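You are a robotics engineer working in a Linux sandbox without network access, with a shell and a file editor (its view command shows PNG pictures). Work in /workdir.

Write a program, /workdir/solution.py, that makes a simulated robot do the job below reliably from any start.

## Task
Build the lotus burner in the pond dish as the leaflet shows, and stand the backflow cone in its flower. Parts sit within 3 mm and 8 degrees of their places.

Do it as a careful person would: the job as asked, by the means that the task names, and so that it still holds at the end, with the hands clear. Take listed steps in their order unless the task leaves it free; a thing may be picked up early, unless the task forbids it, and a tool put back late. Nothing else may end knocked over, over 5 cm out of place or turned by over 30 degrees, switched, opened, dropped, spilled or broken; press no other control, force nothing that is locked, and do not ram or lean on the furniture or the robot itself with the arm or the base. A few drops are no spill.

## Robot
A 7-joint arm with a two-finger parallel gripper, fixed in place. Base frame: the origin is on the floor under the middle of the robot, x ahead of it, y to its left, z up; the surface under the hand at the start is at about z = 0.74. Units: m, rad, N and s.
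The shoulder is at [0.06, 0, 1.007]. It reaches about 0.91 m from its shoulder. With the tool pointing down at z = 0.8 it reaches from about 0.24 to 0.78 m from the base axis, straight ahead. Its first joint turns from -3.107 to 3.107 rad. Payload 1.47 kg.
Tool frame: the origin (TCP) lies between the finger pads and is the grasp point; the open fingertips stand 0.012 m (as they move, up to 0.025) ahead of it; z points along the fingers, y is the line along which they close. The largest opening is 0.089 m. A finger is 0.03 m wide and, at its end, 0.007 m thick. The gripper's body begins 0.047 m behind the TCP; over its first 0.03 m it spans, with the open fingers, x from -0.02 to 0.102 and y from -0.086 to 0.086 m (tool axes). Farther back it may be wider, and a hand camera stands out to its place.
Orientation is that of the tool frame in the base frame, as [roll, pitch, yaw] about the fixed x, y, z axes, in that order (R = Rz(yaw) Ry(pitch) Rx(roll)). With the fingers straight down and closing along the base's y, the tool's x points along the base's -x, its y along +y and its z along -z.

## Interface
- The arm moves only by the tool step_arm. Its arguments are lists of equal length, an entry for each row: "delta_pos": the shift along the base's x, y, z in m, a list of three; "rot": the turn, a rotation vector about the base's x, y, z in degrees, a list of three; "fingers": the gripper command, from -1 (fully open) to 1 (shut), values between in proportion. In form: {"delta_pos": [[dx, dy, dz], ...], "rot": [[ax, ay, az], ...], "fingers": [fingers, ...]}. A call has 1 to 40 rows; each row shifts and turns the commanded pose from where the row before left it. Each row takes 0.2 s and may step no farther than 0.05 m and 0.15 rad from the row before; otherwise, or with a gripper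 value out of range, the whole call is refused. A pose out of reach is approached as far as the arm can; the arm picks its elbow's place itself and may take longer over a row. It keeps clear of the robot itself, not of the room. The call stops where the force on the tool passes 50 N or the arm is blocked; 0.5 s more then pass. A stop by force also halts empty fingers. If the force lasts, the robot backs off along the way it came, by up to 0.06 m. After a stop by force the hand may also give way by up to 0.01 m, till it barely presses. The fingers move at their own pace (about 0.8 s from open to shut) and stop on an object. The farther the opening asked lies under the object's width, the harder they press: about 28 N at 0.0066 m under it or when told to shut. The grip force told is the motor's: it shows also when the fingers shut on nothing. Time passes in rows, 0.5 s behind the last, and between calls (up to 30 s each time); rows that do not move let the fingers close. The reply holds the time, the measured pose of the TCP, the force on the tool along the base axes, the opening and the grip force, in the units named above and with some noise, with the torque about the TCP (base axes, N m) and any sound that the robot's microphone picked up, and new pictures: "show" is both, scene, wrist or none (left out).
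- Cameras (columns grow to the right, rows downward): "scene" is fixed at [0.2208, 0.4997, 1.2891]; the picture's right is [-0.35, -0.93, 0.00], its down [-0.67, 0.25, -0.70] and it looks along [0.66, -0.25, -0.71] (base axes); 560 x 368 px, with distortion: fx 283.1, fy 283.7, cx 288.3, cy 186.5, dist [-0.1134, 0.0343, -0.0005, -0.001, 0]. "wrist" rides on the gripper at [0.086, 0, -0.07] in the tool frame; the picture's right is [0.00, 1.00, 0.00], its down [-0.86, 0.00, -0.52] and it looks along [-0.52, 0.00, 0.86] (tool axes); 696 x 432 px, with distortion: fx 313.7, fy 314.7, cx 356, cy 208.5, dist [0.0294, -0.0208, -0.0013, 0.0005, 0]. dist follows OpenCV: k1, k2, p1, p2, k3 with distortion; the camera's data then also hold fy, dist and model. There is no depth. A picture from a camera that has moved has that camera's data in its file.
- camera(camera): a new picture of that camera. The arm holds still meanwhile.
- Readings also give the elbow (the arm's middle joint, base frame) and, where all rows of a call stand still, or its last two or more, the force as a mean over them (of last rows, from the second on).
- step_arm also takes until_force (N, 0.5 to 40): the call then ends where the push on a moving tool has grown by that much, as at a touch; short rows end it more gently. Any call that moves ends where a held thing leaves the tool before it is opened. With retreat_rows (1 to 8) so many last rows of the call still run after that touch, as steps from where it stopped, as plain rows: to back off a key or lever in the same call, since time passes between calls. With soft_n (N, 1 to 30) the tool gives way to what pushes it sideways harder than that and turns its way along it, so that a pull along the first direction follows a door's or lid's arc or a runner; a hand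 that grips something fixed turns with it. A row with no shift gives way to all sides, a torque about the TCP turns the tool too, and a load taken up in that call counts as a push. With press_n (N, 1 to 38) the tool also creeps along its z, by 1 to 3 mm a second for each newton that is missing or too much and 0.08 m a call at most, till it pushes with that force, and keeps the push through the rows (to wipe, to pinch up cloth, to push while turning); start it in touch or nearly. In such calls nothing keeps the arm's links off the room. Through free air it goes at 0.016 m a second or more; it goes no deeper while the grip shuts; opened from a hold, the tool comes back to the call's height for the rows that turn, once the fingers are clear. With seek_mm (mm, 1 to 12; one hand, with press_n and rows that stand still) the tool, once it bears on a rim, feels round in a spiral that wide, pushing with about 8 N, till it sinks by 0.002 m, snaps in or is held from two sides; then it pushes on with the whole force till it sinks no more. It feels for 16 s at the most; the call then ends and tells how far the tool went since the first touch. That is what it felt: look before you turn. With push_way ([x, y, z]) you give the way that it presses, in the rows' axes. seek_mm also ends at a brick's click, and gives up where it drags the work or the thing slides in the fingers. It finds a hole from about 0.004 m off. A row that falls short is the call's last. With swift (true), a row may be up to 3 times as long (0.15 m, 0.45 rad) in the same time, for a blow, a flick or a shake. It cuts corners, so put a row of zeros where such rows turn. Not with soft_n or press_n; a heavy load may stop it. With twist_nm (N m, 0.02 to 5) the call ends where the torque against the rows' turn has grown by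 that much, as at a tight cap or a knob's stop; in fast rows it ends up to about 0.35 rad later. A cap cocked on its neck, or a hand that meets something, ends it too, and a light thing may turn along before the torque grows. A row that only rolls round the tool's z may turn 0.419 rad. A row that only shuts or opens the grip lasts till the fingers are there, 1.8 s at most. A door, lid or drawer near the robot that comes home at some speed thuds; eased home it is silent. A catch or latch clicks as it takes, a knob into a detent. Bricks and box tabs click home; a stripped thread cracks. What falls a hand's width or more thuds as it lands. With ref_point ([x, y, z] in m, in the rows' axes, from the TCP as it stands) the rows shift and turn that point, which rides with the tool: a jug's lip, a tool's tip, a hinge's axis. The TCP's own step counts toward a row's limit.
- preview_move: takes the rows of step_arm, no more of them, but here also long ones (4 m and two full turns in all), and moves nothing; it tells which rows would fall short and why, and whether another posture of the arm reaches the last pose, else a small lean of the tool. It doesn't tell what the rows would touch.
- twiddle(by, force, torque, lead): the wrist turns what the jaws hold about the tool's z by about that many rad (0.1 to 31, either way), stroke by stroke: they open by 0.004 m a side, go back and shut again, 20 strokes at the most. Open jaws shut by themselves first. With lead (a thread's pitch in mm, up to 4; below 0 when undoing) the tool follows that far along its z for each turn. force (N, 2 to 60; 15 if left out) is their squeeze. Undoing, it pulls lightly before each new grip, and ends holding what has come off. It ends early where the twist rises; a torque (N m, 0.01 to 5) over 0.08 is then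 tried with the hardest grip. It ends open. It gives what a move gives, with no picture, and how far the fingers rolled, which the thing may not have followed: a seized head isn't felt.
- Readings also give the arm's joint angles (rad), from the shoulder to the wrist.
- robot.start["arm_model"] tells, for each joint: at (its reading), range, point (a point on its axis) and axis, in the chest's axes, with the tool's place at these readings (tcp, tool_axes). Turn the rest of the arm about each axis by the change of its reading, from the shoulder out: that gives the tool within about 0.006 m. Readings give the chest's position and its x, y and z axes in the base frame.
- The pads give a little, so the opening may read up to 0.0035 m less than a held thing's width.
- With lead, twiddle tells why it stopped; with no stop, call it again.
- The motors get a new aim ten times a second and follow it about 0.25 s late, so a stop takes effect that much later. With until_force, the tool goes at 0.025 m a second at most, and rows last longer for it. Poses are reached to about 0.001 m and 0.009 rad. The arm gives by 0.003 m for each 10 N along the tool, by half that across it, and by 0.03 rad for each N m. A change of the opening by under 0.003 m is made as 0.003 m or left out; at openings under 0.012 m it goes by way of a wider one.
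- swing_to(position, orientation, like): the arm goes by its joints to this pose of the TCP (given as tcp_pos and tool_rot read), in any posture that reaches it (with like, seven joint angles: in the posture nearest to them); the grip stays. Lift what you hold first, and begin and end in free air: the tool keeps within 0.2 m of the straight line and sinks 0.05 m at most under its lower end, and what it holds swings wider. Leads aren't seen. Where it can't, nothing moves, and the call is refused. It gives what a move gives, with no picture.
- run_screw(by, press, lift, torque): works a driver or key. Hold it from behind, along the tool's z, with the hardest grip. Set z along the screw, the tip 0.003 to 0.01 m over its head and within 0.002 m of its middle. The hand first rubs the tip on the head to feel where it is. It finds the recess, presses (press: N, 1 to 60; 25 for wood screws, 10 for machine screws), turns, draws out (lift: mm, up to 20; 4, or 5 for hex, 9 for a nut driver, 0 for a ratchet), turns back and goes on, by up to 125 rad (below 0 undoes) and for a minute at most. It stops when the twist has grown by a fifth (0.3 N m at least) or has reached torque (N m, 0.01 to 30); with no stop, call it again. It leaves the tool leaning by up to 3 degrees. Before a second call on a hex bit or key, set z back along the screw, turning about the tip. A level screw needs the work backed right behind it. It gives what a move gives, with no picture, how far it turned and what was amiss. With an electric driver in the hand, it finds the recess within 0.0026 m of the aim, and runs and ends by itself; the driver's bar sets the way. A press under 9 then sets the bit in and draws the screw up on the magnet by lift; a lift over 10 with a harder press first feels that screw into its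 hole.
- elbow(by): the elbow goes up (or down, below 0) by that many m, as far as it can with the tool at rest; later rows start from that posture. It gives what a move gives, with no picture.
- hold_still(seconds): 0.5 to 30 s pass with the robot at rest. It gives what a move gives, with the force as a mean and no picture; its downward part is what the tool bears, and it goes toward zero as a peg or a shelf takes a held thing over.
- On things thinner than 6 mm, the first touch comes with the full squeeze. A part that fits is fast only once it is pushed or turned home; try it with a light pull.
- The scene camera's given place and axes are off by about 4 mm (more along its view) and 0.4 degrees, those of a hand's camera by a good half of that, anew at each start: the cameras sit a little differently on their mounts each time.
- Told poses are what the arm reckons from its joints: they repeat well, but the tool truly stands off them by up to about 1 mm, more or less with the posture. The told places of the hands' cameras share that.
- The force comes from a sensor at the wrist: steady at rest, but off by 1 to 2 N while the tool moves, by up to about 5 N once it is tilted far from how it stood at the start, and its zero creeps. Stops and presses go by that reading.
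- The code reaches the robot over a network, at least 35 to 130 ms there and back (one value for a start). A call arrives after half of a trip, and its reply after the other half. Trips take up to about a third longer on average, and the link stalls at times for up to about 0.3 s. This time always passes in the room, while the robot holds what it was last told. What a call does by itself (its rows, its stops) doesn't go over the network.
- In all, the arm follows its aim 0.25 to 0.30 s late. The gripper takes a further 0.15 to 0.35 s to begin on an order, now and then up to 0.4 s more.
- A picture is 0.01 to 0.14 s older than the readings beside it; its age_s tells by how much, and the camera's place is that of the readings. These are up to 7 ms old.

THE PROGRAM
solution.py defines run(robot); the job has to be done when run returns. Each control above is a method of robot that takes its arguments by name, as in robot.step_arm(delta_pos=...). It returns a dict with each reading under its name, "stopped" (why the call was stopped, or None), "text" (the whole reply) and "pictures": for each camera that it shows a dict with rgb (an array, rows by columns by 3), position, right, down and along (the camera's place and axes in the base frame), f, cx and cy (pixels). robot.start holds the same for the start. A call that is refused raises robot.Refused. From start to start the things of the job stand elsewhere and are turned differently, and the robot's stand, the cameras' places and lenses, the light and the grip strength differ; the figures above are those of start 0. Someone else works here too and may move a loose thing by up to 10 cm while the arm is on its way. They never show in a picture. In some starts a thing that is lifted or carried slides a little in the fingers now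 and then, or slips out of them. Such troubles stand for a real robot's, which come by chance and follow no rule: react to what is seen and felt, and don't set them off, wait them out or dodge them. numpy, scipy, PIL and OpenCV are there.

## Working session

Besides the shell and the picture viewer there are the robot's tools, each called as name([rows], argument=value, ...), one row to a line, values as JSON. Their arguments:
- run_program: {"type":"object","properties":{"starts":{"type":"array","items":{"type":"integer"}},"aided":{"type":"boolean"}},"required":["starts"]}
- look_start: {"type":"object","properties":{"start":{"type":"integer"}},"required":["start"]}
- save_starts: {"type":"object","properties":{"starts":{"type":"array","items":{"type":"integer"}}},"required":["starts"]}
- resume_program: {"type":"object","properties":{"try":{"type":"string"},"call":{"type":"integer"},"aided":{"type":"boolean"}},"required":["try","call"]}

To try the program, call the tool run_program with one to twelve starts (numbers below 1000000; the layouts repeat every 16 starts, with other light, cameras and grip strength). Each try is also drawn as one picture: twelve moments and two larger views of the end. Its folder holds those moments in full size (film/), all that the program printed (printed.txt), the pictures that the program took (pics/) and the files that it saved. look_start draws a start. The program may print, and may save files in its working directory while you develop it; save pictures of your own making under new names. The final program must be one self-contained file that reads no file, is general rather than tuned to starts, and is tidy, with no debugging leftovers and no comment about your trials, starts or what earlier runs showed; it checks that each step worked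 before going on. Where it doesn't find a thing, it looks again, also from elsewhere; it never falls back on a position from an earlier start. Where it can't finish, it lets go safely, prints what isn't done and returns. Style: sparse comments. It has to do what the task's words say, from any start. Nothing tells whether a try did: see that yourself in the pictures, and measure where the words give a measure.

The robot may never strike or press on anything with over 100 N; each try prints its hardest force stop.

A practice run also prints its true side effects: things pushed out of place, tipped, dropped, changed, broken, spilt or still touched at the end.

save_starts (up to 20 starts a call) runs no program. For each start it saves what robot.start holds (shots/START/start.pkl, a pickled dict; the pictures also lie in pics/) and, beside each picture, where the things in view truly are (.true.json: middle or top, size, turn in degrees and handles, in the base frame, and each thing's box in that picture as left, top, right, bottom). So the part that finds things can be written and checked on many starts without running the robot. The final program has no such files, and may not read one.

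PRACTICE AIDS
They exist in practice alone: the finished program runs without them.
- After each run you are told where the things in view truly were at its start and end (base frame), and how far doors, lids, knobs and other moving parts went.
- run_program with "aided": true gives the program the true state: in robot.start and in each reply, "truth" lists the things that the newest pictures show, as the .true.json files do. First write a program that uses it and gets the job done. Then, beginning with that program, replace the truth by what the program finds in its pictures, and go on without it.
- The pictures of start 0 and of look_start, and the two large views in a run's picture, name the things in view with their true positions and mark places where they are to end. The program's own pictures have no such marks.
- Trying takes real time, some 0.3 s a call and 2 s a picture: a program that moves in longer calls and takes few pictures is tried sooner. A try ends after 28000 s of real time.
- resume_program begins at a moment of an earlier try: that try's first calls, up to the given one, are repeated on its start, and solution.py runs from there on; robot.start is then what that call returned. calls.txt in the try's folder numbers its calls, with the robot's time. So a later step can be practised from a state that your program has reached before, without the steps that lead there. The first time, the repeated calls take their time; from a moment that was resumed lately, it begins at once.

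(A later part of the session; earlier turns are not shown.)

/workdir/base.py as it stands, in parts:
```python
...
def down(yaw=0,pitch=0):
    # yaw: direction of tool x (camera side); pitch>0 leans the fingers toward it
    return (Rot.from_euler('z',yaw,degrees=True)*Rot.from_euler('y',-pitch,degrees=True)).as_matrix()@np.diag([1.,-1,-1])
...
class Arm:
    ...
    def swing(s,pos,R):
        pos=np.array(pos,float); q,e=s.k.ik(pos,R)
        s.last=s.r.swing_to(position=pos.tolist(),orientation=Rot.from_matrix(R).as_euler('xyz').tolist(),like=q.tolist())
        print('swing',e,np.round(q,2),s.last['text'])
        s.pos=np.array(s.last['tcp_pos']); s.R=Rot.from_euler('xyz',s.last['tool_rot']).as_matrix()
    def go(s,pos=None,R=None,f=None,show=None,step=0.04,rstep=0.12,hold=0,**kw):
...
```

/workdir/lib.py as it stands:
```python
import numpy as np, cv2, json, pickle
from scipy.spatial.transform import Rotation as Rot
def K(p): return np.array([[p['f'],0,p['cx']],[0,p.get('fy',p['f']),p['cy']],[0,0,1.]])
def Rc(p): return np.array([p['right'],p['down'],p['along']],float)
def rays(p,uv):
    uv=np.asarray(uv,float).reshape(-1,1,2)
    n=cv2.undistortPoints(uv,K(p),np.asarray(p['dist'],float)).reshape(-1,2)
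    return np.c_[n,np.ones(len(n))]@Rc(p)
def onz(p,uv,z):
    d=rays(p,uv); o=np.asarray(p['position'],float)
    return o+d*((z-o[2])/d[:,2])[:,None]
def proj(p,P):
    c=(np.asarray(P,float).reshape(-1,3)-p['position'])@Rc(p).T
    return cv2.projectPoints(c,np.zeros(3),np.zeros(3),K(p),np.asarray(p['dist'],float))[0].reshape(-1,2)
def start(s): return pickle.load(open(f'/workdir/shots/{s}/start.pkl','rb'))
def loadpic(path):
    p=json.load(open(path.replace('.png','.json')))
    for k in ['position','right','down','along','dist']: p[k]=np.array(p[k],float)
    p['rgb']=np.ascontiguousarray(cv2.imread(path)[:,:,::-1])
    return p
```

run_program(starts=[0], aided=true)

```text
start 0: the program ran to its end; ended at 74 s after 34 calls; force stops 0; side effects: none; picture: runs/005_start0/film.png
truly, at the start (base frame, m): pond dish middle [0.53, 0.152, 0.757], turned 91.0 degrees; short stem middle [0.544, 0.402, 0.775], turned -54.0 degrees; large lotus leaf middle [0.402, -0.033, 0.754], turned 168.0 degrees; medium stem middle [0.464, 0.512, 0.79], turned -54.0 degrees; medium lotus leaf middle [0.716, -0.103, 0.754], turned -54.0 degrees; long stem middle [0.57, 0.366, 0.805], turned -54.0 degrees; small lotus leaf middle [0.765, -0.291, 0.754], turned 76.0 degrees; extra long stem middle [0.491, 0.475, 0.82], turned -54.0 degrees; lotus flower middle [0.65, -0.007, 0.758], turned 71.0 degrees; lotus bud middle [0.66, 0.245, 0.78], turned -69.0 degrees; backflow cone middle [0.469, -0.007, 0.757], turned -136.0 degrees
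truly, at the end (base frame, m): pond dish middle [0.53, 0.152, 0.757], turned 91.0 degrees; short stem middle [0.544, 0.402, 0.775], turned -54.0 degrees; large lotus leaf middle [0.402, -0.033, 0.754], turned 168.0 degrees; medium stem middle [0.464, 0.512, 0.79], turned -54.0 degrees; long stem middle [0.57, 0.366, 0.805], turned -54.0 degrees; extra long stem middle [0.491, 0.475, 0.82], turned -54.0 degrees; lotus bud middle [0.66, 0.245, 0.78], turned -69.0 degrees; backflow cone middle [0.469, -0.007, 0.757], turned -136.0 degrees; stem rack middle [0.517, 0.439, 0.75], turned -54.0 degrees
0]
wrist_torque: [0.04, -0.07, 0.0]
opening: 0.0887
finger_force: 0.1
joint angles: [0.962, 1.463, -1.967, 1.278, 1.58, 1.977, 3.061]
elbow: [0.265, 0.2091, 1.059]
out of reach, approached as far as the arm can: row 1 (row 1: joint 7 at its end (1 is at the shoulder); short by 0.026 m and 0.105 rad)
joints allow a turn about the tool's z of: [0.0, -6.109]
chest position: [0.0, 0.0001, 1.0071]
chest axes: [[1.0, 0.0, 0.0], [0.0, 1.0, 0.0], [0.0, 0.0, 1.0]]
go [0.5197 0.3844 0.95  ] err [ 0.6 -1.1  0.1] [-0.07 -0.05  0.19] stop None F [0.1, -0.7, -0.2] open 0.0887 0.0 q [1.449, 1.517, -2.032, 1.384, 1.602, 2.033, 2.569]
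go [0.5197 0.3844 0.8   ] err [-0.  -0.8 -0.1] [0.07 0.05 0.05] stop None F [-0.1, -0.1, -1.0] open 0.0887 0.1 q [1.862, 1.721, -1.66, 1.969, 1.929, 1.421, 2.419]
PIC short stem
go [0.5197 0.3844 0.95  ] err [ 0.4 -1.  -0.2] [-0.11 -0.29  0.19] stop None F [-0.2, 0.2, -0.1] open 0.0887 0.1 q [1.506, 1.4, -1.888, 1.393, 1.447, 1.904, 2.573]
go [0.4667 0.4574 0.95  ] err [ 0.2 -1.7 -0.3] [-0.16 -0.33 -0.1 ] stop None F [-0.1, -0.6, -0.1] open 0.0887 0.0 q [1.606, 1.405, -1.894, 1.323, 1.478, 1.916, 2.752]
go [0.4667 0.4574 0.87  ] err [ 0.3 -0.9  0. ] [-0.07  0.23  0.05] stop None F [0.0, 0.0, -1.0] open 0.0887 0.0 q [1.955, 1.674, -1.81, 1.881, 1.791, 1.499, 2.62]
PIC extra long stem
go [0.4667 0.4574 0.95  ] err [-0.3 -0.3  0. ] [-0.26 -0.19  0.07] stop None F [0.0, -0.1, 0.2] open 0.0887 0.0 q [1.604, 1.4, -1.888, 1.316, 1.473, 1.916, 2.756]
go [0.5676 0.1383 0.95  ] err [ 0.3 -0.7  0.3] [0.01 0.3  0.29] stop None F [-0.4, -0.2, 0.1] open 0.0887 0.0 q [1.339, 1.265, -1.824, 1.735, 1.22, 1.763, -0.126]
go [0.5676 0.1383 0.815 ] err [-0.2 -1.3 -0.5] [-0.08  0.04 -0.09] stop None F [0.3, -0.4, 0.5] open 0.0887 0.0 q [1.155, 1.346, -1.541, 1.642, 1.312, 1.784, -0.131]
PIC pond dish
go [0.5676 0.1383 0.95  ] err [-0.2 -1.   0.1] [ 0.09 -0.03  0.  ] stop None F [-0.5, -0.4, -0.5] open 0.0887 0.1 q [1.347, 1.264, -1.824, 1.747, 1.22, 1.752, -0.122]
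go [0.4575 0.152  0.95  ] err [-0.8 -1.  -0.1] [ 0.21 -0.11  0.  ] stop None F [0.4, 0.3, -0.1] open 0.0887 0.0 q [1.726, 1.306, -1.967, 2.128, 1.134, 1.751, -0.494]
go [0.4575 0.152  0.8301] err [-0.3 -1.4 -0.1] [0.2  0.2  0.15] stop None F [-0.2, -0.1, 0.0] open 0.0887 0.1 q [1.894, 1.503, -1.716, 2.41, 1.506, 1.47, -0.529]
PIC top pond dish
go [0.4575 0.152  0.95  ] err [-0.5  0.3  0.1] [0.09 0.   0.29] stop None F [0.0, -0.2, 0.1] open 0.0887 0.1 q [1.726, 1.306, -1.965, 2.122, 1.133, 1.752, -0.494]
```

```bash
cd /workdir; cat > grid.py <<'E'
import sys,glob,cv2,numpy as np
# grid.py out cols scale crop(x0,y0,x1,y1) files...
out,cols,sc,crop=sys.argv[1],int(sys.argv[2]),float(sys.argv[3]),sys.argv[4]
ims=[]
for f in sys.argv[5:]:
    im=cv2.imread(f)
    if crop!='-':
        x0,y0,x1,y1=map(int,crop.split(',')); im=im[y0:y1,x0:x1]
    im=cv2.resize(im,None,fx=sc,fy=sc,interpolation=cv2.INTER_CUBIC if sc>1 else cv2.INTER_AREA)
    cv2.putText(im,f.split('/')[-1][:-4],(3,14),0,0.5,(0,255,255),1); ims.append(im)
H=max(i.shape[0] for i in ims); W=max(i.shape[1] for i in ims)
ims=[cv2.copyMakeBorder(i,0,H-i.shape[0],0,W-i.shape[1],0) for i in ims]
while len(ims)%cols: ims.append(np.zeros_like(ims[0]))
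cv2.imwrite(out,np.vstack([np.hstack(ims[i:i+cols]) for i in range(0,len(ims),cols)]))
E
python3 grid.py tmp/a.png 3 0.7 - $(ls runs/005_start0/pics/*wrist.png | tail -n +2); grep -E '^go|^PIC|^swing' runs/005_start0/printed.txt | cut -c1-80,130-220
```

```text
swing 2.980706499784382e-07 [-0.   -0.12 -0.    2.08  0.    1.18 -0.  ] time_s: 
go [ 0.402 -0.063  0.95 ] err [-0.2 -0.2 -0.4] [-0.11  0.02  0.22] stop None F [, 0.04, 2.482, 0.016, 1.056, 1.372]
go [ 0.402 -0.063  0.775] err [-0.6  0.2 -0.5] [-0.4   0.09 -0.09] stop None F [ -0.145, 2.564, 0.595, 0.702, 0.733]
PIC large lotus leaf
go [ 0.402 -0.063  0.95 ] err [ 0.  -0.4 -0.6] [ 0.11 -0.09 -0.07] stop None F [6, 0.014, 2.484, 0.007, 1.054, 1.384]
go [0.402  0.0395 0.95  ] err [ 0.1  0.9 -0.7] [-0.4   0.09  0.22] stop None F [, 0.195, 2.489, 0.082, 1.065, 1.614]
go [0.402  0.0395 0.8161] err [-0.7 -0.1 -0.9] [-0.2  -0.09  0.  ] stop None F [, 0.363, 2.658, -0.227, 0.637, 1.95]
PIC top large lotus leaf
go [0.402  0.0395 0.95  ] err [0.4 0.3 0. ] [-0.29 -0.32  0.28] stop None F [-0.0.208, 2.492, 0.091, 1.058, 1.606]
go [ 0.479 -0.007  0.95 ] err [ 0.3  0.  -0.4] [-0.21 -0.    0.11] stop None F [-0.038, 2.251, -0.009, 1.035, -0.01]
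go [ 0.479 -0.007  0.775] err [-0.1  0.1 -0.6] [-0.19 -0.28  0.08] stop None F [-0.035, 2.058, 0.007, 1.044, -0.019]
PIC backflow cone
go [ 0.479 -0.007  0.95 ] err [-0.3  0.6  0. ] [-0.21 -0.06  0.11] stop None F [-0.035, 2.257, -0.01, 1.033, -0.009]
go [ 0.6371 -0.0223  0.95  ] err [-0.5  1.  -0.9] [-0.07  0.18  0.22] stop None 9, -0.141, 1.6, 0.054, 1.169, 2.194]
go [ 0.6371 -0.0223  0.775 ] err [-0.7  0.6 -0.1] [-0.12 -0.15  0.09] stop None 32, 0.084, 1.981, 0.613, 0.485, 1.632]
PIC lotus flower
go [ 0.6371 -0.0223  0.95  ] err [-0.6 -0.3  0.2] [-0.26 -0.05 -0.12] stop None 77, -0.176, 1.604, 0.065, 1.166, 2.189]
go [0.6966 0.0486 0.95  ] err [-0.7 -0.4 -0.2] [-0.07  0.09 -0.  ] stop None F [ -0.14, 1.236, 0.082, 1.297, 2.3]
go [0.6966 0.0486 0.8161] err [-0.6  0.8 -1. ] [-0.21  0.06  0.24] stop None F [-0.143, 1.211, -0.017, 1.206, 2.381]
PIC top lotus flower
go [0.6966 0.0486 0.95  ] err [-0.2  0.6  0.4] [-0.11  0.05  0.11] stop None F [0.122, 1.232, 0.072, 1.297, 2.306]
go [ 0.7031 -0.1183  0.95  ] err [-0.1  0.8 -0.9] [-0.03  0.14  0.22] stop None 96, -0.173, 1.112, 0.113, 1.344, 2.03]
go [ 0.7031 -0.1183  0.775 ] err [-0.6  0.2 -0.6] [-0.19  0.12 -0.02] stop None 764, 0.066, 1.573, 0.476, 0.702, 1.644]
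PIC medium lotus leaf
go [ 0.7031 -0.1183  0.95  ] err [-1.5  0.  -3.1] [ 0.03  0.39 -0.06] stop None .693, -0.164, 1.122, 0.106, 1.34, 2.037]
go [0.6447 0.2579 0.95  ] err [ 1.560e+01 -1.034e+02  1.000e-01] [-0.07 -0.09 25 q [0.983, 1.391, -1.878, 1.269, 1.485, 1.913, 3.063]
go [0.6447 0.2579 0.79  ] err [  15.2 -104.8  157.7] [10.17 19.58 24.99] stop No.463, -1.967, 1.278, 1.58, 1.979, 3.061]
PIC lotus bud
go [0.6447 0.2579 0.95  ] err [  15.1 -104.3   -2. ] [-2.000e-02 -1.200e-01  2.5 0.1 q [0.962, 1.463, -1.967, 1.278, 1.58, 1.977, 3.061]
go [0.5197 0.3844 0.95  ] err [ 0.6 -1.1  0.1] [-0.07 -0.05  0.19] stop None F [ -2.032, 1.384, 1.602, 2.033, 2.569]
go [0.5197 0.3844 0.8   ] err [-0.  -0.8 -0.1] [0.07 0.05 0.05] stop None F [-0.1.66, 1.969, 1.929, 1.421, 2.419]
PIC short stem
go [0.5197 0.3844 0.95  ] err [ 0.4 -1.  -0.2] [-0.11 -0.29  0.19] stop None F [1.888, 1.393, 1.447, 1.904, 2.573]
go [0.4667 0.4574 0.95  ] err [ 0.2 -1.7 -0.3] [-0.16 -0.33 -0.1 ] stop None F [, -1.894, 1.323, 1.478, 1.916, 2.752]
go [0.4667 0.4574 0.87  ] err [ 0.3 -0.9  0. ] [-0.07  0.23  0.05] stop None F [-1.81, 1.881, 1.791, 1.499, 2.62]
PIC extra long stem
go [0.4667 0.4574 0.95  ] err [-0.3 -0.3  0. ] [-0.26 -0.19  0.07] stop None F [.888, 1.316, 1.473, 1.916, 2.756]
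go [0.5676 0.1383 0.95  ] err [ 0.3 -0.7  0.3] [0.01 0.3  0.29] stop None F [-0..824, 1.735, 1.22, 1.763, -0.126]
go [0.5676 0.1383 0.815 ] err [-0.2 -1.3 -0.5] [-0.08  0.04 -0.09] stop None F [-1.541, 1.642, 1.312, 1.784, -0.131]
PIC pond dish
go [0.5676 0.1383 0.95  ] err [-0.2 -1.   0.1] [ 0.09 -0.03  0.  ] stop None F [, -1.824, 1.747, 1.22, 1.752, -0.122]
go [0.4575 0.152  0.95  ] err [-0.8 -1.  -0.1] [ 0.21 -0.11  0.  ] stop None F [-1.967, 2.128, 1.134, 1.751, -0.494]
go [0.4575 0.152  0.8301] err [-0.3 -1.4 -0.1] [0.2  0.2  0.15] stop None F [-0..716, 2.41, 1.506, 1.47, -0.529]
PIC top pond dish
go [0.4575 0.152  0.95  ] err [-0.5  0.3  0.1] [0.09 0.   0.29] stop None F [0.0965, 2.122, 1.133, 1.752, -0.494]
```

View /workdir/tmp/a.png

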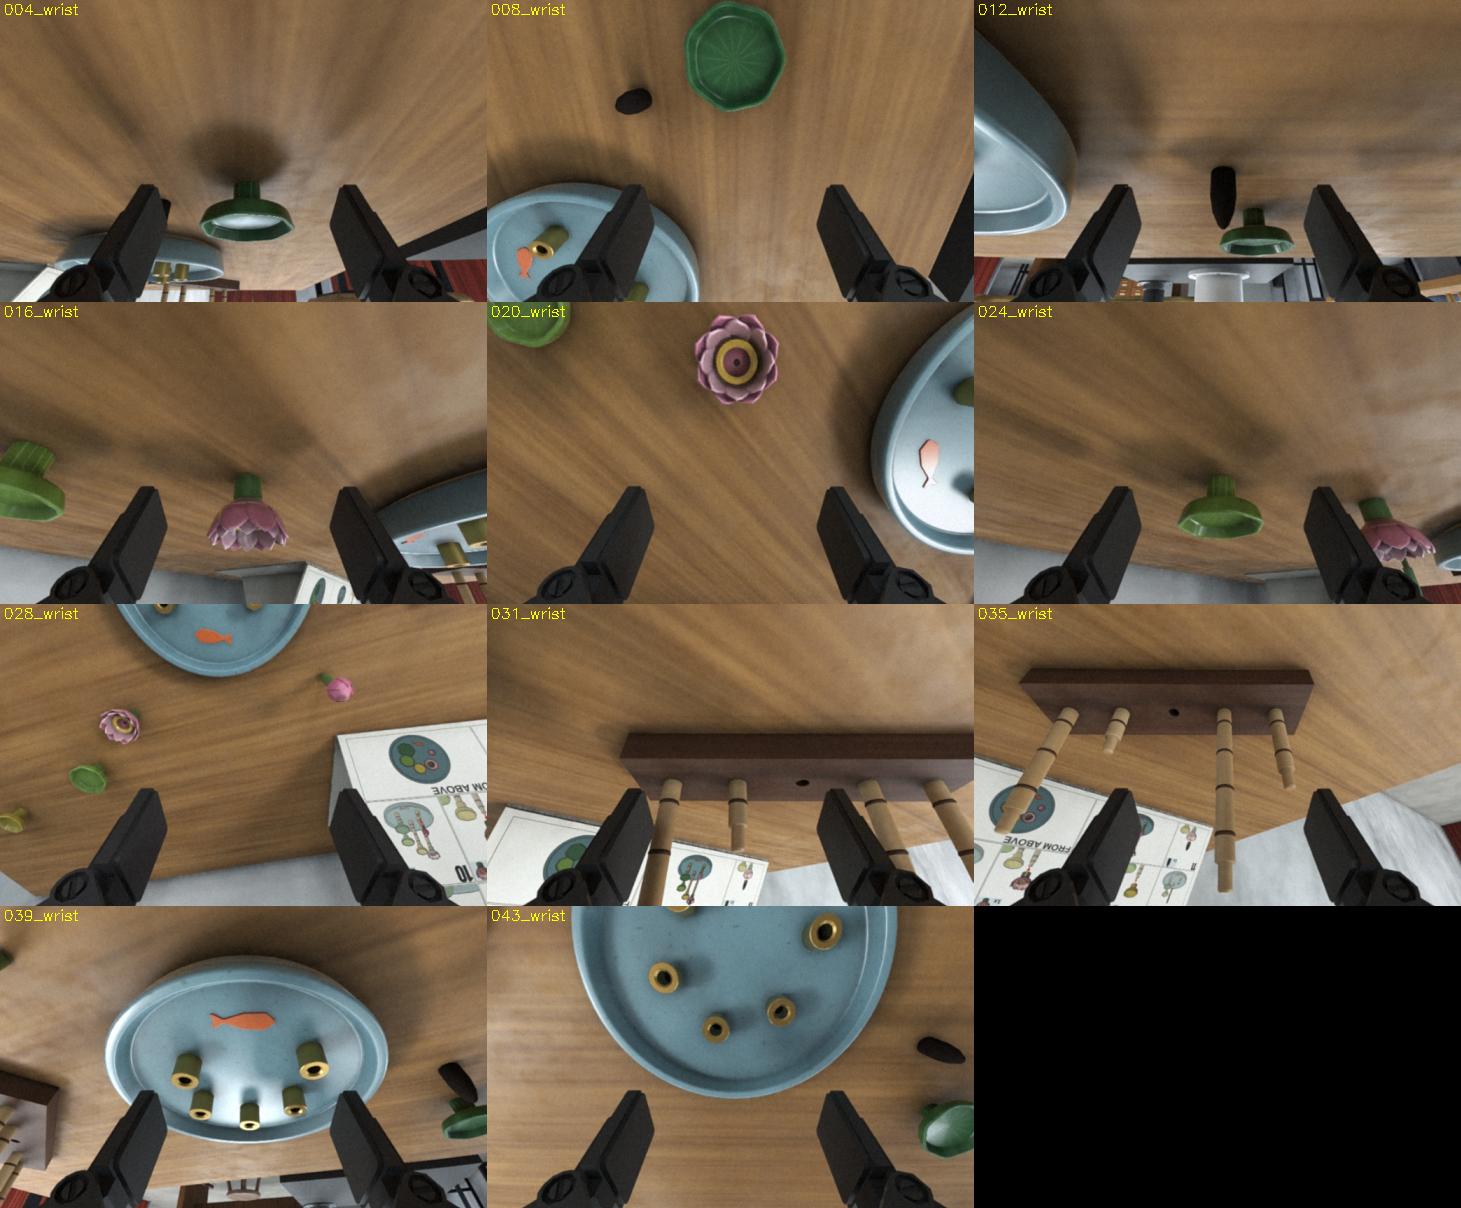

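```bash
cd /workdir; cat >> lib.py <<'E'
def warp(p,o,u,v,w,h,res):
    X,Y=np.meshgrid((np.arange(w)+0.5)*res,(np.arange(h)+0.5)*res)
    P=np.asarray(o)+X.reshape(-1,1)*np.asarray(u)+Y.reshape(-1,1)*np.asarray(v)
    c=(P-p['position'])@Rc(p).T
    x,y=c[:,0]/c[:,2],c[:,1]/c[:,2]; k1,k2,p1,p2,k3=p['dist']; r=x*x+y*y; g=1+k1*r+k2*r*r
    m=np.c_[p['f']*(x*g+2*p1*x*y+p2*(r+2*x*x))+p['cx'],p['fy']*(y*g+p1*(r+2*y*y)+2*p2*x*y)+p['cy']].astype(np.float32).reshape(h,w,2)
    return cv2.remap(p['rgb'],m[...,0],m[...,1],cv2.INTER_CUBIC)
def side(p,c,z0,z1,half=0.035,res=0.00015,gain=1.5):
    d=np.array([c[0],c[1],0])-np.r_[p['position'][:2],0]; d/=np.linalg.norm(d); u=np.cross(d,[0,0,1])
    im=warp(p,np.array([c[0],c[1],z1])-u*half,u,[0,0,-1],int(2*half/res),int((z1-z0)/res),res)
    im=np.ascontiguousarray(np.clip(im[:,:,::-1]*gain,0,255).astype(np.uint8))
    for z in np.arange(np.ceil(z0*200)/200,z1,0.005):
        y=int((z1-z)/res); cv2.line(im,(0,y),(im.shape[1],y),(255,255,255),1) if round(z*1000)%10==0 else cv2.line(im,(0,y),(40,y),(255,255,255),1); cv2.putText(im,'%d'%round(z*1000),(0,y-2),0,0.4,(0,255,255))
    for x in np.arange(-0.03,0.031,0.005):
        X=int((x+half)/res); cv2.line(im,(X,0),(X,im.shape[0] if round(x*1000)%10==0 else 20),(255,255,255),1)
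    return im
E
python3 -c "
from lib import *
L=lambda n: loadpic(f'runs/005_start0/pics/{n:03d}_wrist.png')
a=[side(L(4),[0.402,-0.033],0.73,0.79),side(L(12),[0.469,-0.007],0.73,0.79),side(L(16),[0.65,-0.007],0.73,0.79)]
b=[side(L(24),[0.716,-0.103],0.73,0.79),side(L(31),[0.544,0.402],0.75,0.81),side(L(35),[0.491,0.475],0.84,0.90)]
h=min(i.shape[0] for i in a+b)
cv2.imwrite('tmp/a.png',np.vstack([np.hstack([i[:h] for i in a]),np.hstack([i[:h] for i in b])]))
"
```

```text
(no output)
```

View /workdir/tmp/a.png

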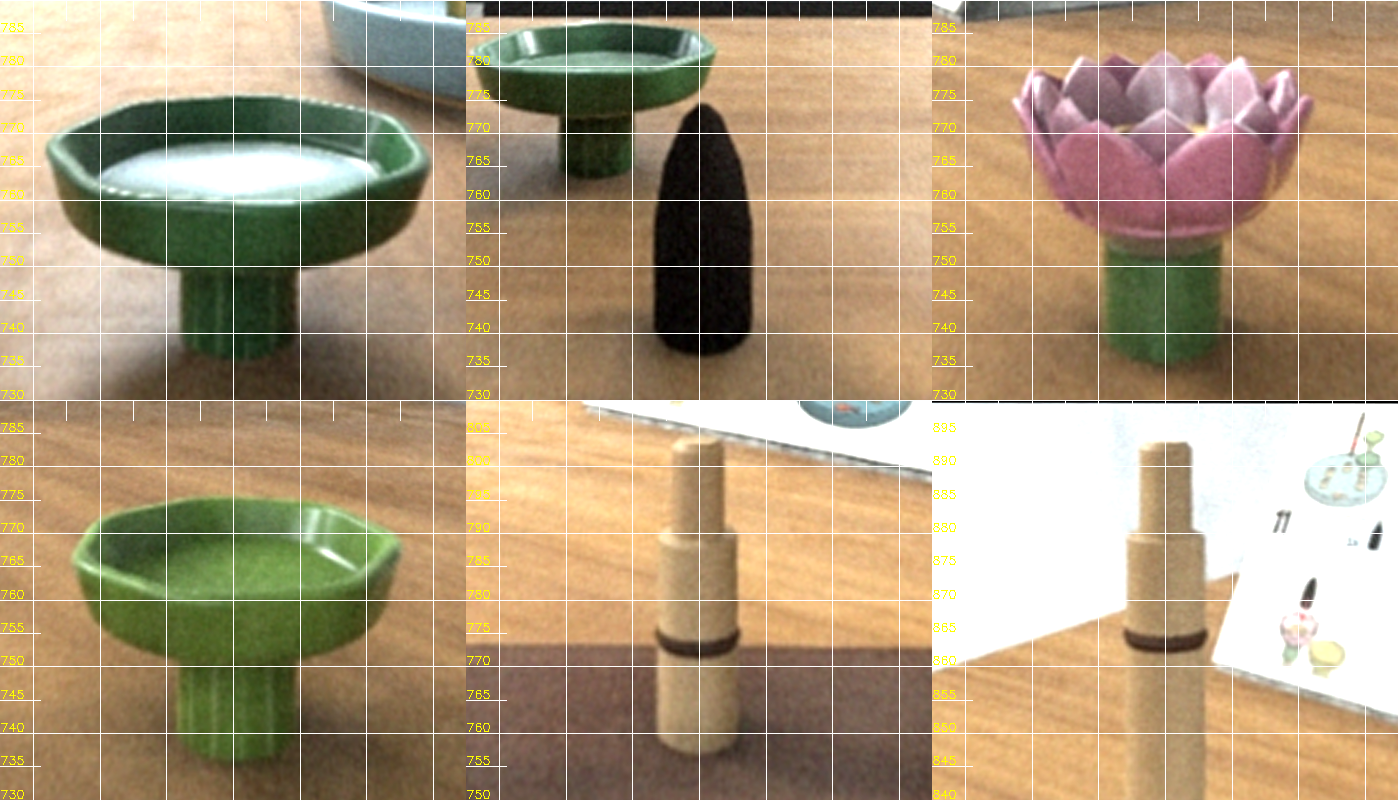

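```bash
cd /workdir; cat >> lib.py <<'E'
def top(p,c,z,half=0.1,res=0.0003,yaw=0,gain=1.2,grid=0.01):
    u=np.array([np.cos(yaw),np.sin(yaw),0]); v=np.array([np.sin(yaw),-np.cos(yaw),0]); n=int(2*half/res)
    im=warp(p,np.array([c[0],c[1],z])-u*half-v*half,u,v,n,n,res)
    im=np.ascontiguousarray(np.clip(im[:,:,::-1]*gain,0,255).astype(np.uint8))
    if grid:
      for x in np.arange(-np.floor(half/grid)*grid,half,grid):
        X=int((x+half)/res); col=(255,255,255) if abs(x)>1e-6 else (0,0,255)
        o=im.copy(); cv2.line(o,(X,0),(X,n),col,1); cv2.line(o,(0,X),(n,X),col,1); im=cv2.addWeighted(im,0.6,o,0.4,0)
    return im
E
python3 -c "
from lib import *
L=lambda n: loadpic(f'runs/005_start0/pics/{n:03d}_wrist.png')
y=np.radians(91)
a=[top(L(43),[0.53,0.152],0.774,yaw=y),top(loadpic('runs/003_start0/pics/016_wrist.png'),[0.53,0.152],0.774,yaw=y)]
b=[top(L(39),[0.53,0.152],0.774,yaw=y),top(loadpic('runs/003_start0/pics/016_wrist.png'),[0.53,0.152],0.756,yaw=y)]
cv2.imwrite('tmp/a.png',np.vstack([np.hstack(a),np.hstack(b)]))
a=[top(L(8),[0.402,-0.033],0.768,0.035,0.00015),top(L(20),[0.65,-0.007],0.768,0.035,0.00015),top(L(20),[0.65,-0.007],0.775,0.035,0.00015)]
cv2.imwrite('tmp/b.png',np.hstack(a))
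"
```

```text
(no output)
```

View /workdir/tmp/a.png

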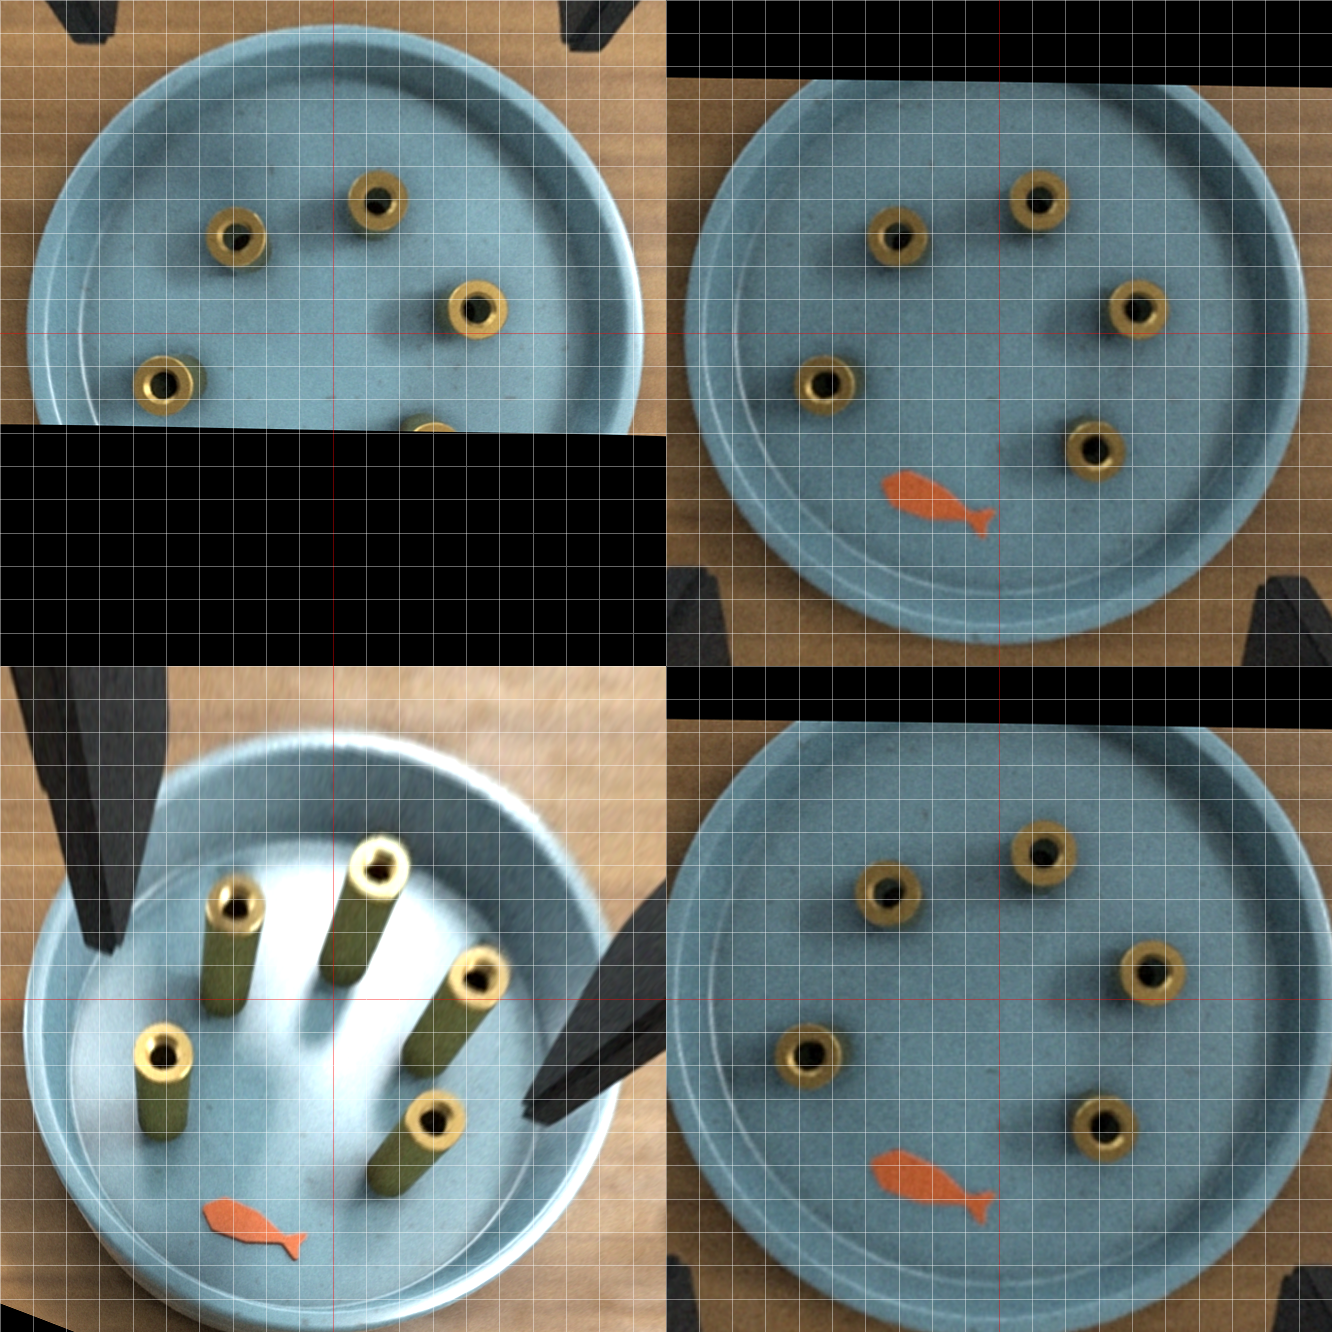

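View /workdir/tmp/b.png

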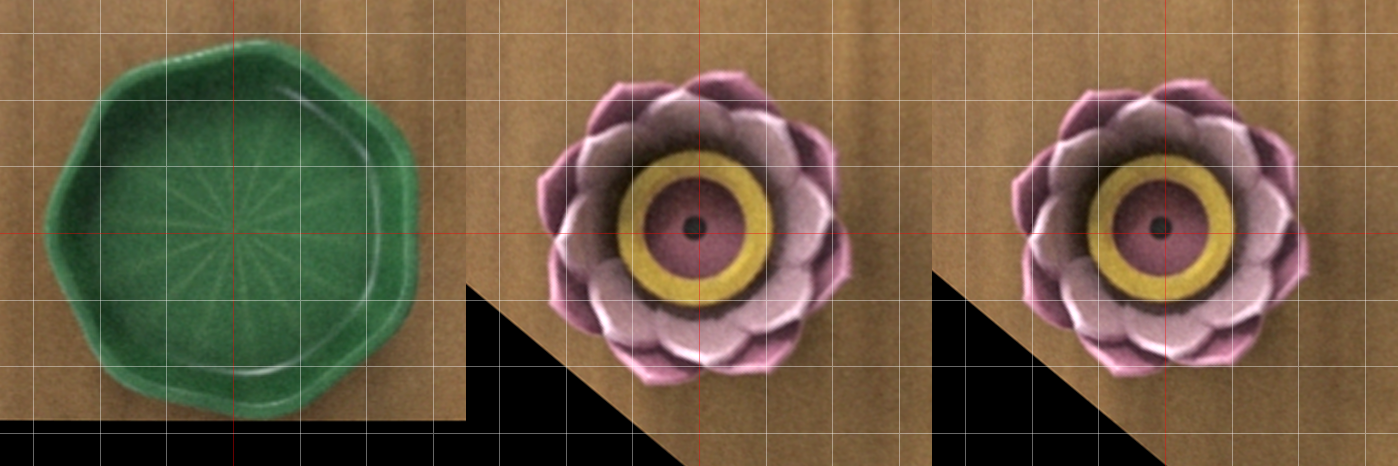

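```bash
cd /workdir
cat > e2.py <<'E'
SOCK=np.array([[29,-35],[42.3,7.2],[12.6,39.8],[-29.8,28.8],[-51.7,-15.6]])/1000
def tipz(w): return 0.059098+np.sqrt(0.055**2-(w/2+0.026-0.035)**2)+0.061-0.1498
def run(robot):
    a=Arm(robot); T={}
    def upd(r):
        for t in r.get('truth',[]): T[t['name']]=t
    upd(robot.start)
    def fo(w): return 1-2*w/0.089
    def settle(p,R):
        for i in range(3):
            r=a.go(hold=2); e=p-np.array(r['tcp_pos'])
            if np.abs(e).max()<0.00035: break
            a.go(a.pos+e,hold=2)
    a.swing([0.5,0.1,1.0],down(0))
    D=T['pond dish']; c=np.array(D['centre'][:2]); y=np.radians(D['yaw']); S=c+SOCK@np.array([[np.cos(y),np.sin(y)],[-np.sin(y),np.cos(y)]])
    def job(name,w,gz,zp,lean,yaw0,yaw1,dst,zd,opn,padz=0.008,padx=0,off=(0,0)):
        # gz: height of the grip point over the part's foot; zp: foot height at the pick
        c=np.array(T[name]['centre'][:2]); R0=down(yaw0,lean); R1=down(yaw1,lean); g=np.array([padx,0,tipz(w)-padz])
        p=np.r_[c,zp+gz]-R0@g
        print('=====',name)
        a.go([p[0],p[1],1.0],R0,fo(w+opn)); a.go(p+[0,0,0.03]); a.go(p,until_force=5,step=0.01); settle(p,R0)
        a.go(f=1); a.go(hold=2,show='wrist')
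        a.go(a.pos+[0,0,0.02],step=0.005); a.go([p[0],p[1],0.93+gz]); 
        p=np.r_[dst+np.array(off),zd+gz]-R1@g
        a.go([p[0],p[1],0.93+gz],R1); a.go(p+[0,0,0.02]); settle(p+[0,0,0.02],R1); upd(a.go(hold=2,show='wrist')); print(T[name])
        for i in range(12):
            r=a.go(a.pos-[0,0,0.002],hold=2); print('   depth',round(1000*(r['tcp_pos'][2]-p[2]),1),r['wrist_force'],r['text'].split('\n')[-4:-2] if 'sound' in r['text'] or 'heard' in r['text'] else '')
            if r['wrist_force'][2]>20: break
        print(r['text'])
        upd(a.go(hold=1,show='wrist')); print(T[name])
        a.go(f=fo(w+0.008)); a.go(hold=2)
        upd(a.go(a.pos+[0,0,0.05],show='wrist',hold=2)); print(T[name])
        a.go([a.pos[0],a.pos[1],1.0])
    job('short stem',0.012,0.032,0.746,35,36,10,S[0],0.760,0.012,0.012)
    job('large lotus leaf',0.056,0.027,0.74,10,0,10,S[0],0.804,0.02)
    job('lotus bud',0.022,0.064,0.74,25,20,10,S[4],0.760,0.02,0.012)
E
cat base.py e2.py > solution.py
```

```text
(no output)
```

run_program(starts=[0], aided=true)

```text
start 0: the program ran to its end; ended at 152 s after 102 calls; force stops 0; side effects: none; picture: runs/006_start0/film.png
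truly, at the start (base frame, m): pond dish middle [0.53, 0.152, 0.757], turned 91.0 degrees; short stem middle [0.544, 0.402, 0.775], turned -54.0 degrees; large lotus leaf middle [0.402, -0.033, 0.754], turned 168.0 degrees; medium stem middle [0.464, 0.512, 0.79], turned -54.0 degrees; medium lotus leaf middle [0.716, -0.103, 0.754], turned -54.0 degrees; long stem middle [0.57, 0.366, 0.805], turned -54.0 degrees; small lotus leaf middle [0.765, -0.291, 0.754], turned 76.0 degrees; extra long stem middle [0.491, 0.475, 0.82], turned -54.0 degrees; lotus flower middle [0.65, -0.007, 0.758], turned 71.0 degrees; lotus bud middle [0.66, 0.245, 0.78], turned -69.0 degrees; backflow cone middle [0.469, -0.007, 0.757], turned -136.0 degrees
truly, at the end (base frame, m): pond dish middle [0.53, 0.152, 0.757], turned 91.0 degrees; short stem middle [0.566, 0.182, 0.789], turned -83.0 degrees; large lotus leaf middle [0.566, 0.183, 0.818], turned 178.0 degrees; medium stem middle [0.464, 0.513, 0.79], turned -54.0 degrees; medium lotus leaf middle [0.716, -0.103, 0.754], turned -54.0 degrees; long stem middle [0.569, 0.367, 0.805], turned -54.0 degrees; small lotus leaf middle [0.765, -0.291, 0.754], turned 76.0 degrees; extra long stem middle [0.49, 0.476, 0.82], turned -54.0 degrees; lotus flower middle [0.65, -0.007, 0.758], turned 71.0 degrees; lotus bud middle [0.547, 0.1, 0.8], turned -79.0 degrees; backflow cone middle [0.469, -0.007, 0.757], turned -136.0 degrees; stem rack middle [0.517, 0.44, 0.75], turned -54.0 degrees
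0.8361]
tool_rot: [3.138, -0.436, 0.178]
wrist_force: [-1.1, -1.0, 5.3]
mean force: [-1.29, -0.88, 5.3]
wrist_torque: [0.05, -0.02, 0.06]
opening: 0.0212
finger_force: 27.9
joint angles: [0.264, 0.12, -0.066, 2.522, -0.065, 0.063, 0.086]
elbow: [0.1451, 0.0189, 1.292]
joints allow a turn about the tool's z of: [4.014, -4.014]
chest position: [-0.0001, 0.0001, 1.0071]
chest axes: [[1.0, 0.0, 0.0001], [0.0, 1.0, 0.0], [-0.0001, 0.0, 1.0]]
   depth 0.1 [-1.1, -1.0, 5.3] 
time_s: 145.2
tcp_pos: [0.5418, 0.0992, 0.8361]
tool_rot: [3.138, -0.436, 0.178]
wrist_force: [-1.1, -1.0, 5.3]
mean force: [-1.29, -0.88, 5.3]
wrist_torque: [0.05, -0.02, 0.06]
opening: 0.0212
finger_force: 27.9
joint angles: [0.264, 0.12, -0.066, 2.522, -0.065, 0.063, 0.086]
elbow: [0.1451, 0.0189, 1.292]
joints allow a turn about the tool's z of: [4.014, -4.014]
chest position: [-0.0001, 0.0001, 1.0071]
chest axes: [[1.0, 0.0, 0.0001], [0.0, 1.0, 0.0], [-0.0001, 0.0, 1.0]]
go [0.5418 0.0992 0.8361] err [0.1 0.  0. ] [0. 0. 0.] stop None F [-0.9, -0.7, 5.2] open 0.0212 28.5 q [0.264, 0.12, -0.066, 2.524, -0.065, 0.063, 0.086]
{'name': 'lotus bud', 'centre': [0.547, 0.1, 0.8], 'size': [0.022, 0.022, 0.081], 'yaw': -79.0, 'tilt': 0, 'foot_top_z': [0.76, 0.841]}
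go [0.5418 0.0992 0.8361] err [0. 0. 0.] [0. 0. 0.] stop None F [-0.1, -0.5, -1.0] open 0.0295 0.0 q [0.264, 0.12, -0.066, 2.524, -0.065, 0.061, 0.086]
go [0.5418 0.0992 0.8361] err [0. 0. 0.] [ 0.02 -0.11  0.  ] stop None F [-0.2, -0.3, -0.9] open 0.0295 0.0 q [0.264, 0.12, -0.066, 2.524, -0.065, 0.061, 0.086]
go [0.5418 0.0992 0.8861] err [-1.7  0.  -4.5] [ 0.02 -0.11  0.  ] stop None F [-0.1, -0.4, -1.0] open 0.0295 0.1 q [0.264, -0.01, -0.063, 2.508, -0.063, 0.208, 0.082]
time_s: 151.0
tcp_pos: [0.5401, 0.0992, 0.8816]
tool_rot: [3.138, -0.438, 0.178]
wrist_force: [-0.1, -0.4, -1.0]
mean force: [-0.4, -0.36, -0.71]
wrist_torque: [0.06, -0.08, 0.03]
opening: 0.0295
finger_force: 0.1
joint angles: [0.264, -0.01, -0.063, 2.508, -0.063, 0.208, 0.082]
elbow: [0.1079, 0.0101, 1.3011]
joints allow a turn about the tool's z of: [2.967, -3.142]
chest position: [0.0, 0.0001, 1.0071]
chest axes: [[1.0, 0.0, 0.0], [0.0, 1.0, 0.0], [0.0, 0.0, 1.0]]
{'name': 'lotus bud', 'centre': [0.547, 0.1, 0.8], 'size': [0.022, 0.022, 0.081], 'yaw': -79.0, 'tilt': 0, 'foot_top_z': [0.76, 0.841]}
go [0.5401 0.0992 1.    ] err [ 0.  -0.2 -0.4] [0.08 0.13 0.05] stop None F [-0.3, -0.1, -1.6] open 0.0295 0.1 q [0.264, -0.23, -0.054, 2.351, -0.049, 0.585, 0.065]
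```

```bash
cd /workdir; grep -E '^=====|depth|^\{|stop [^N]|click|sound|hear' runs/006_start0/printed.txt | cut -c1-200;  python3 grid.py tmp/a.png 4 0.75 120,60,590,432 $(ls runs/006_start0/pics/*wrist.png | tail -n +2)
```

```text
===== short stem
{'name': 'short stem', 'centre': [0.565, 0.182, 0.809], 'size': [0.012, 0.012, 0.058], 'yaw': -82.0, 'tilt': 0, 'foot_top_z': [0.78, 0.838]}
   depth 17.8 [-0.5, 0.0, -1.5] 
   depth 16.0 [-0.4, -0.1, -1.5] 
   depth 13.8 [-0.3, 0.0, -1.6] 
   depth 12.3 [0.4, 0.5, -0.8] 
   depth 10.5 [0.5, 0.5, -1.8] 
   depth 8.8 [0.8, 1.7, -0.9] 
   depth 5.6 [-0.1, 0.4, -1.8] 
   depth 3.7 [-0.2, 0.3, -1.7] 
   depth 1.4 [-0.3, 0.1, -1.4] 
   depth 1.0 [0.3, 1.6, -0.6] 
   depth 0.3 [-1.9, 0.5, 3.8] 
   depth 0.3 [-2.9, 0.0, 6.9] 
{'name': 'short stem', 'centre': [0.566, 0.182, 0.789], 'size': [0.012, 0.012, 0.058], 'yaw': -82.0, 'tilt': 0, 'foot_top_z': [0.76, 0.818]}
{'name': 'short stem', 'centre': [0.566, 0.182, 0.789], 'size': [0.012, 0.012, 0.058], 'yaw': -82.0, 'tilt': 0, 'foot_top_z': [0.76, 0.818]}
===== large lotus leaf
{'name': 'large lotus leaf', 'centre': [0.565, 0.182, 0.838], 'size': [0.058, 0.057, 0.029], 'yaw': 178.0, 'tilt': 1, 'foot_top_z': [0.824, 0.853]}
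   depth 17.8 [-0.2, 0.0, -0.5] 
   depth 16.7 [-0.3, -0.3, -0.6] 
   depth 14.1 [0.0, -0.1, -0.4] 
   depth 12.2 [-0.3, -0.3, -0.7] 
   depth 10.1 [-0.4, 0.0, -0.5] 
   depth 8.1 [-0.2, -0.3, -0.8] 
   depth 5.7 [-0.1, -0.4, -0.6] 
   depth 4.5 [-0.2, -0.2, -0.6] 
   depth 2.2 [-0.1, -0.2, -0.6] 
   depth 0.2 [-0.1, -0.3, -0.5] 
   depth -0.0 [-0.6, -0.4, 2.2] 
   depth -0.3 [-0.9, -0.6, 5.1] 
{'name': 'large lotus leaf', 'centre': [0.567, 0.182, 0.818], 'size': [0.058, 0.057, 0.029], 'yaw': 178.0, 'tilt': 1, 'foot_top_z': [0.804, 0.833]}
{'name': 'large lotus leaf', 'centre': [0.566, 0.183, 0.818], 'size': [0.058, 0.057, 0.029], 'yaw': 178.0, 'tilt': 0, 'foot_top_z': [0.804, 0.833]}
===== lotus bud
{'name': 'lotus bud', 'centre': [0.546, 0.1, 0.82], 'size': [0.022, 0.022, 0.081], 'yaw': -79.0, 'tilt': 0, 'foot_top_z': [0.78, 0.861]}
   depth 17.6 [0.1, -0.3, -1.1] 
   depth 15.8 [0.1, -0.3, -1.0] 
   depth 13.3 [0.1, -0.2, -1.1] 
   depth 12.0 [1.4, -1.0, 0.9] 
   depth 10.2 [-0.9, -1.2, -0.9] 
   depth 8.0 [0.9, -1.0, -0.7] 
   depth 5.6 [0.1, -0.5, -1.0] 
   depth 3.7 [0.1, -0.5, -1.2] 
   depth 1.3 [-0.1, -0.4, -1.0] 
   depth 0.1 [0.2, -0.5, -0.9] 
   depth 0.1 [0.2, -1.0, 2.2] 
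   depth 0.1 [-1.1, -1.0, 5.3] 
{'name': 'lotus bud', 'centre': [0.547, 0.1, 0.8], 'size': [0.022, 0.022, 0.081], 'yaw': -79.0, 'tilt': 0, 'foot_top_z': [0.76, 0.841]}
{'name': 'lotus bud', 'centre': [0.547, 0.1, 0.8], 'size': [0.022, 0.022, 0.081], 'yaw': -79.0, 'tilt': 0, 'foot_top_z': [0.76, 0.841]}
```

View /workdir/tmp/a.png

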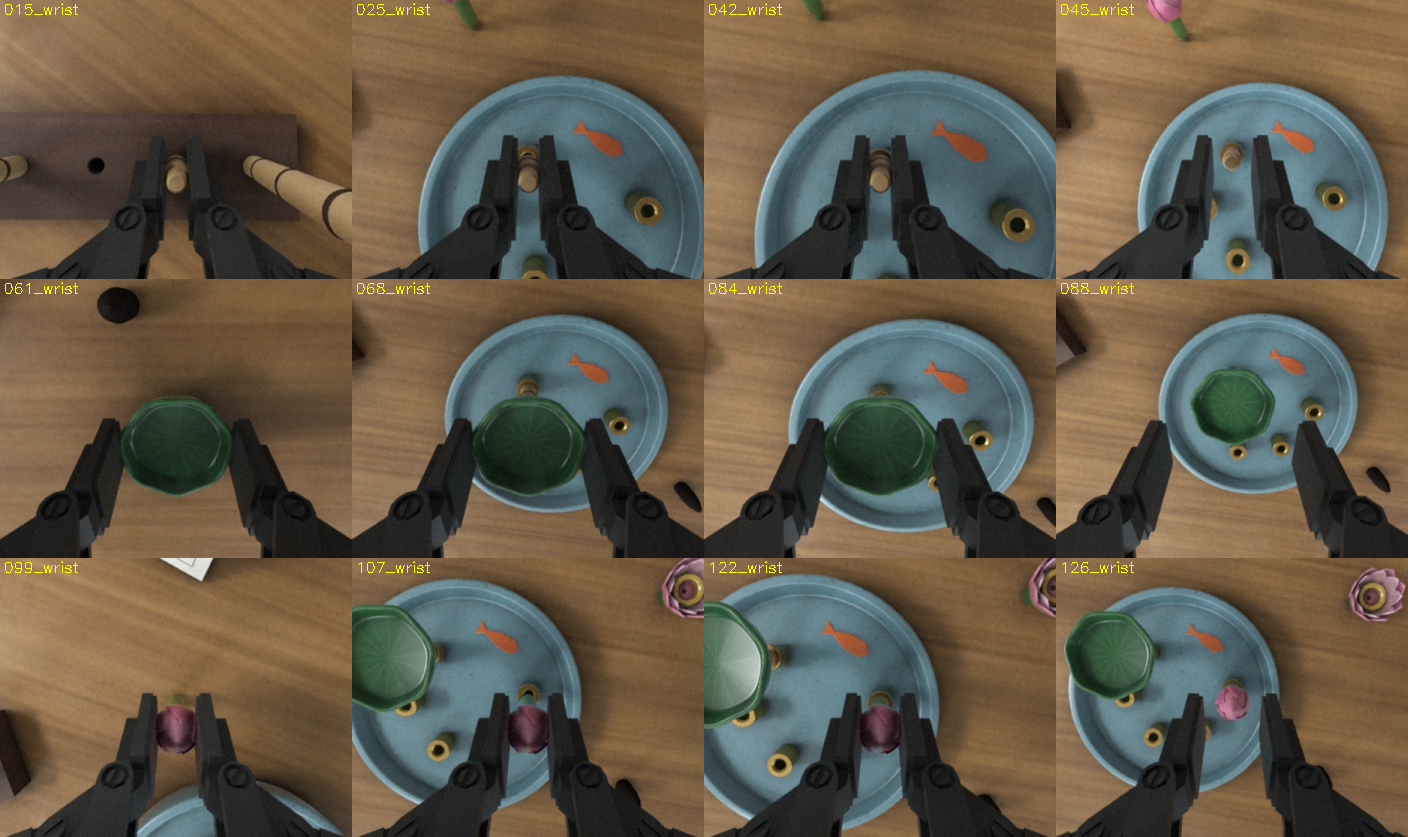

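```bash
cd /workdir; df -h . | tail -1; python3 -c "import torch" 2>&1 | tail -1;  python3 -c "import sklearn" 2>&1 | tail -1; which gcc g++; python3 -c "
import cv2,numpy as np
a=cv2.imread('tmp/m_scene2.png'); b=cv2.imread('tmp/m_scene3.png')
cv2.imwrite('tmp/a.png',cv2.resize(np.hstack([a,b]),None,fx=0.66,fy=0.66,interpolation=cv2.INTER_AREA))
"; ls runs/006_start0/film; python3 -c "
import cv2,glob,numpy as np
fs=sorted(glob.glob('runs/006_start0/film/*.png')); print(cv2.imread(fs[0]).shape)
"; python3 grid.py tmp/b.png 3 1.5 200,0,560,300 $(ls runs/006_start0/film/*.png | sed -n '1p;3p;5p;7p;9p;12p')
```

```text
/dev/vda        252G  1.5G   80G   2% /
ModuleNotFoundError: No module named 'torch'
ModuleNotFoundError: No module named 'sklearn'
00_0s.png
01_12s.png
02_28s.png
03_39s.png
04_49s.png
05_67s.png
06_79s.png
07_95s.png
08_107s.png
09_119s.png
10_141s.png
11_152s.png
(400, 640, 3)which: no gcc in (/usr/local/sbin:/usr/local/bin:/usr/sbin:/usr/bin:/sbin:/bin)
which: no g++ in (/usr/local/sbin:/usr/local/bin:/usr/sbin:/usr/bin:/sbin:/bin)
```

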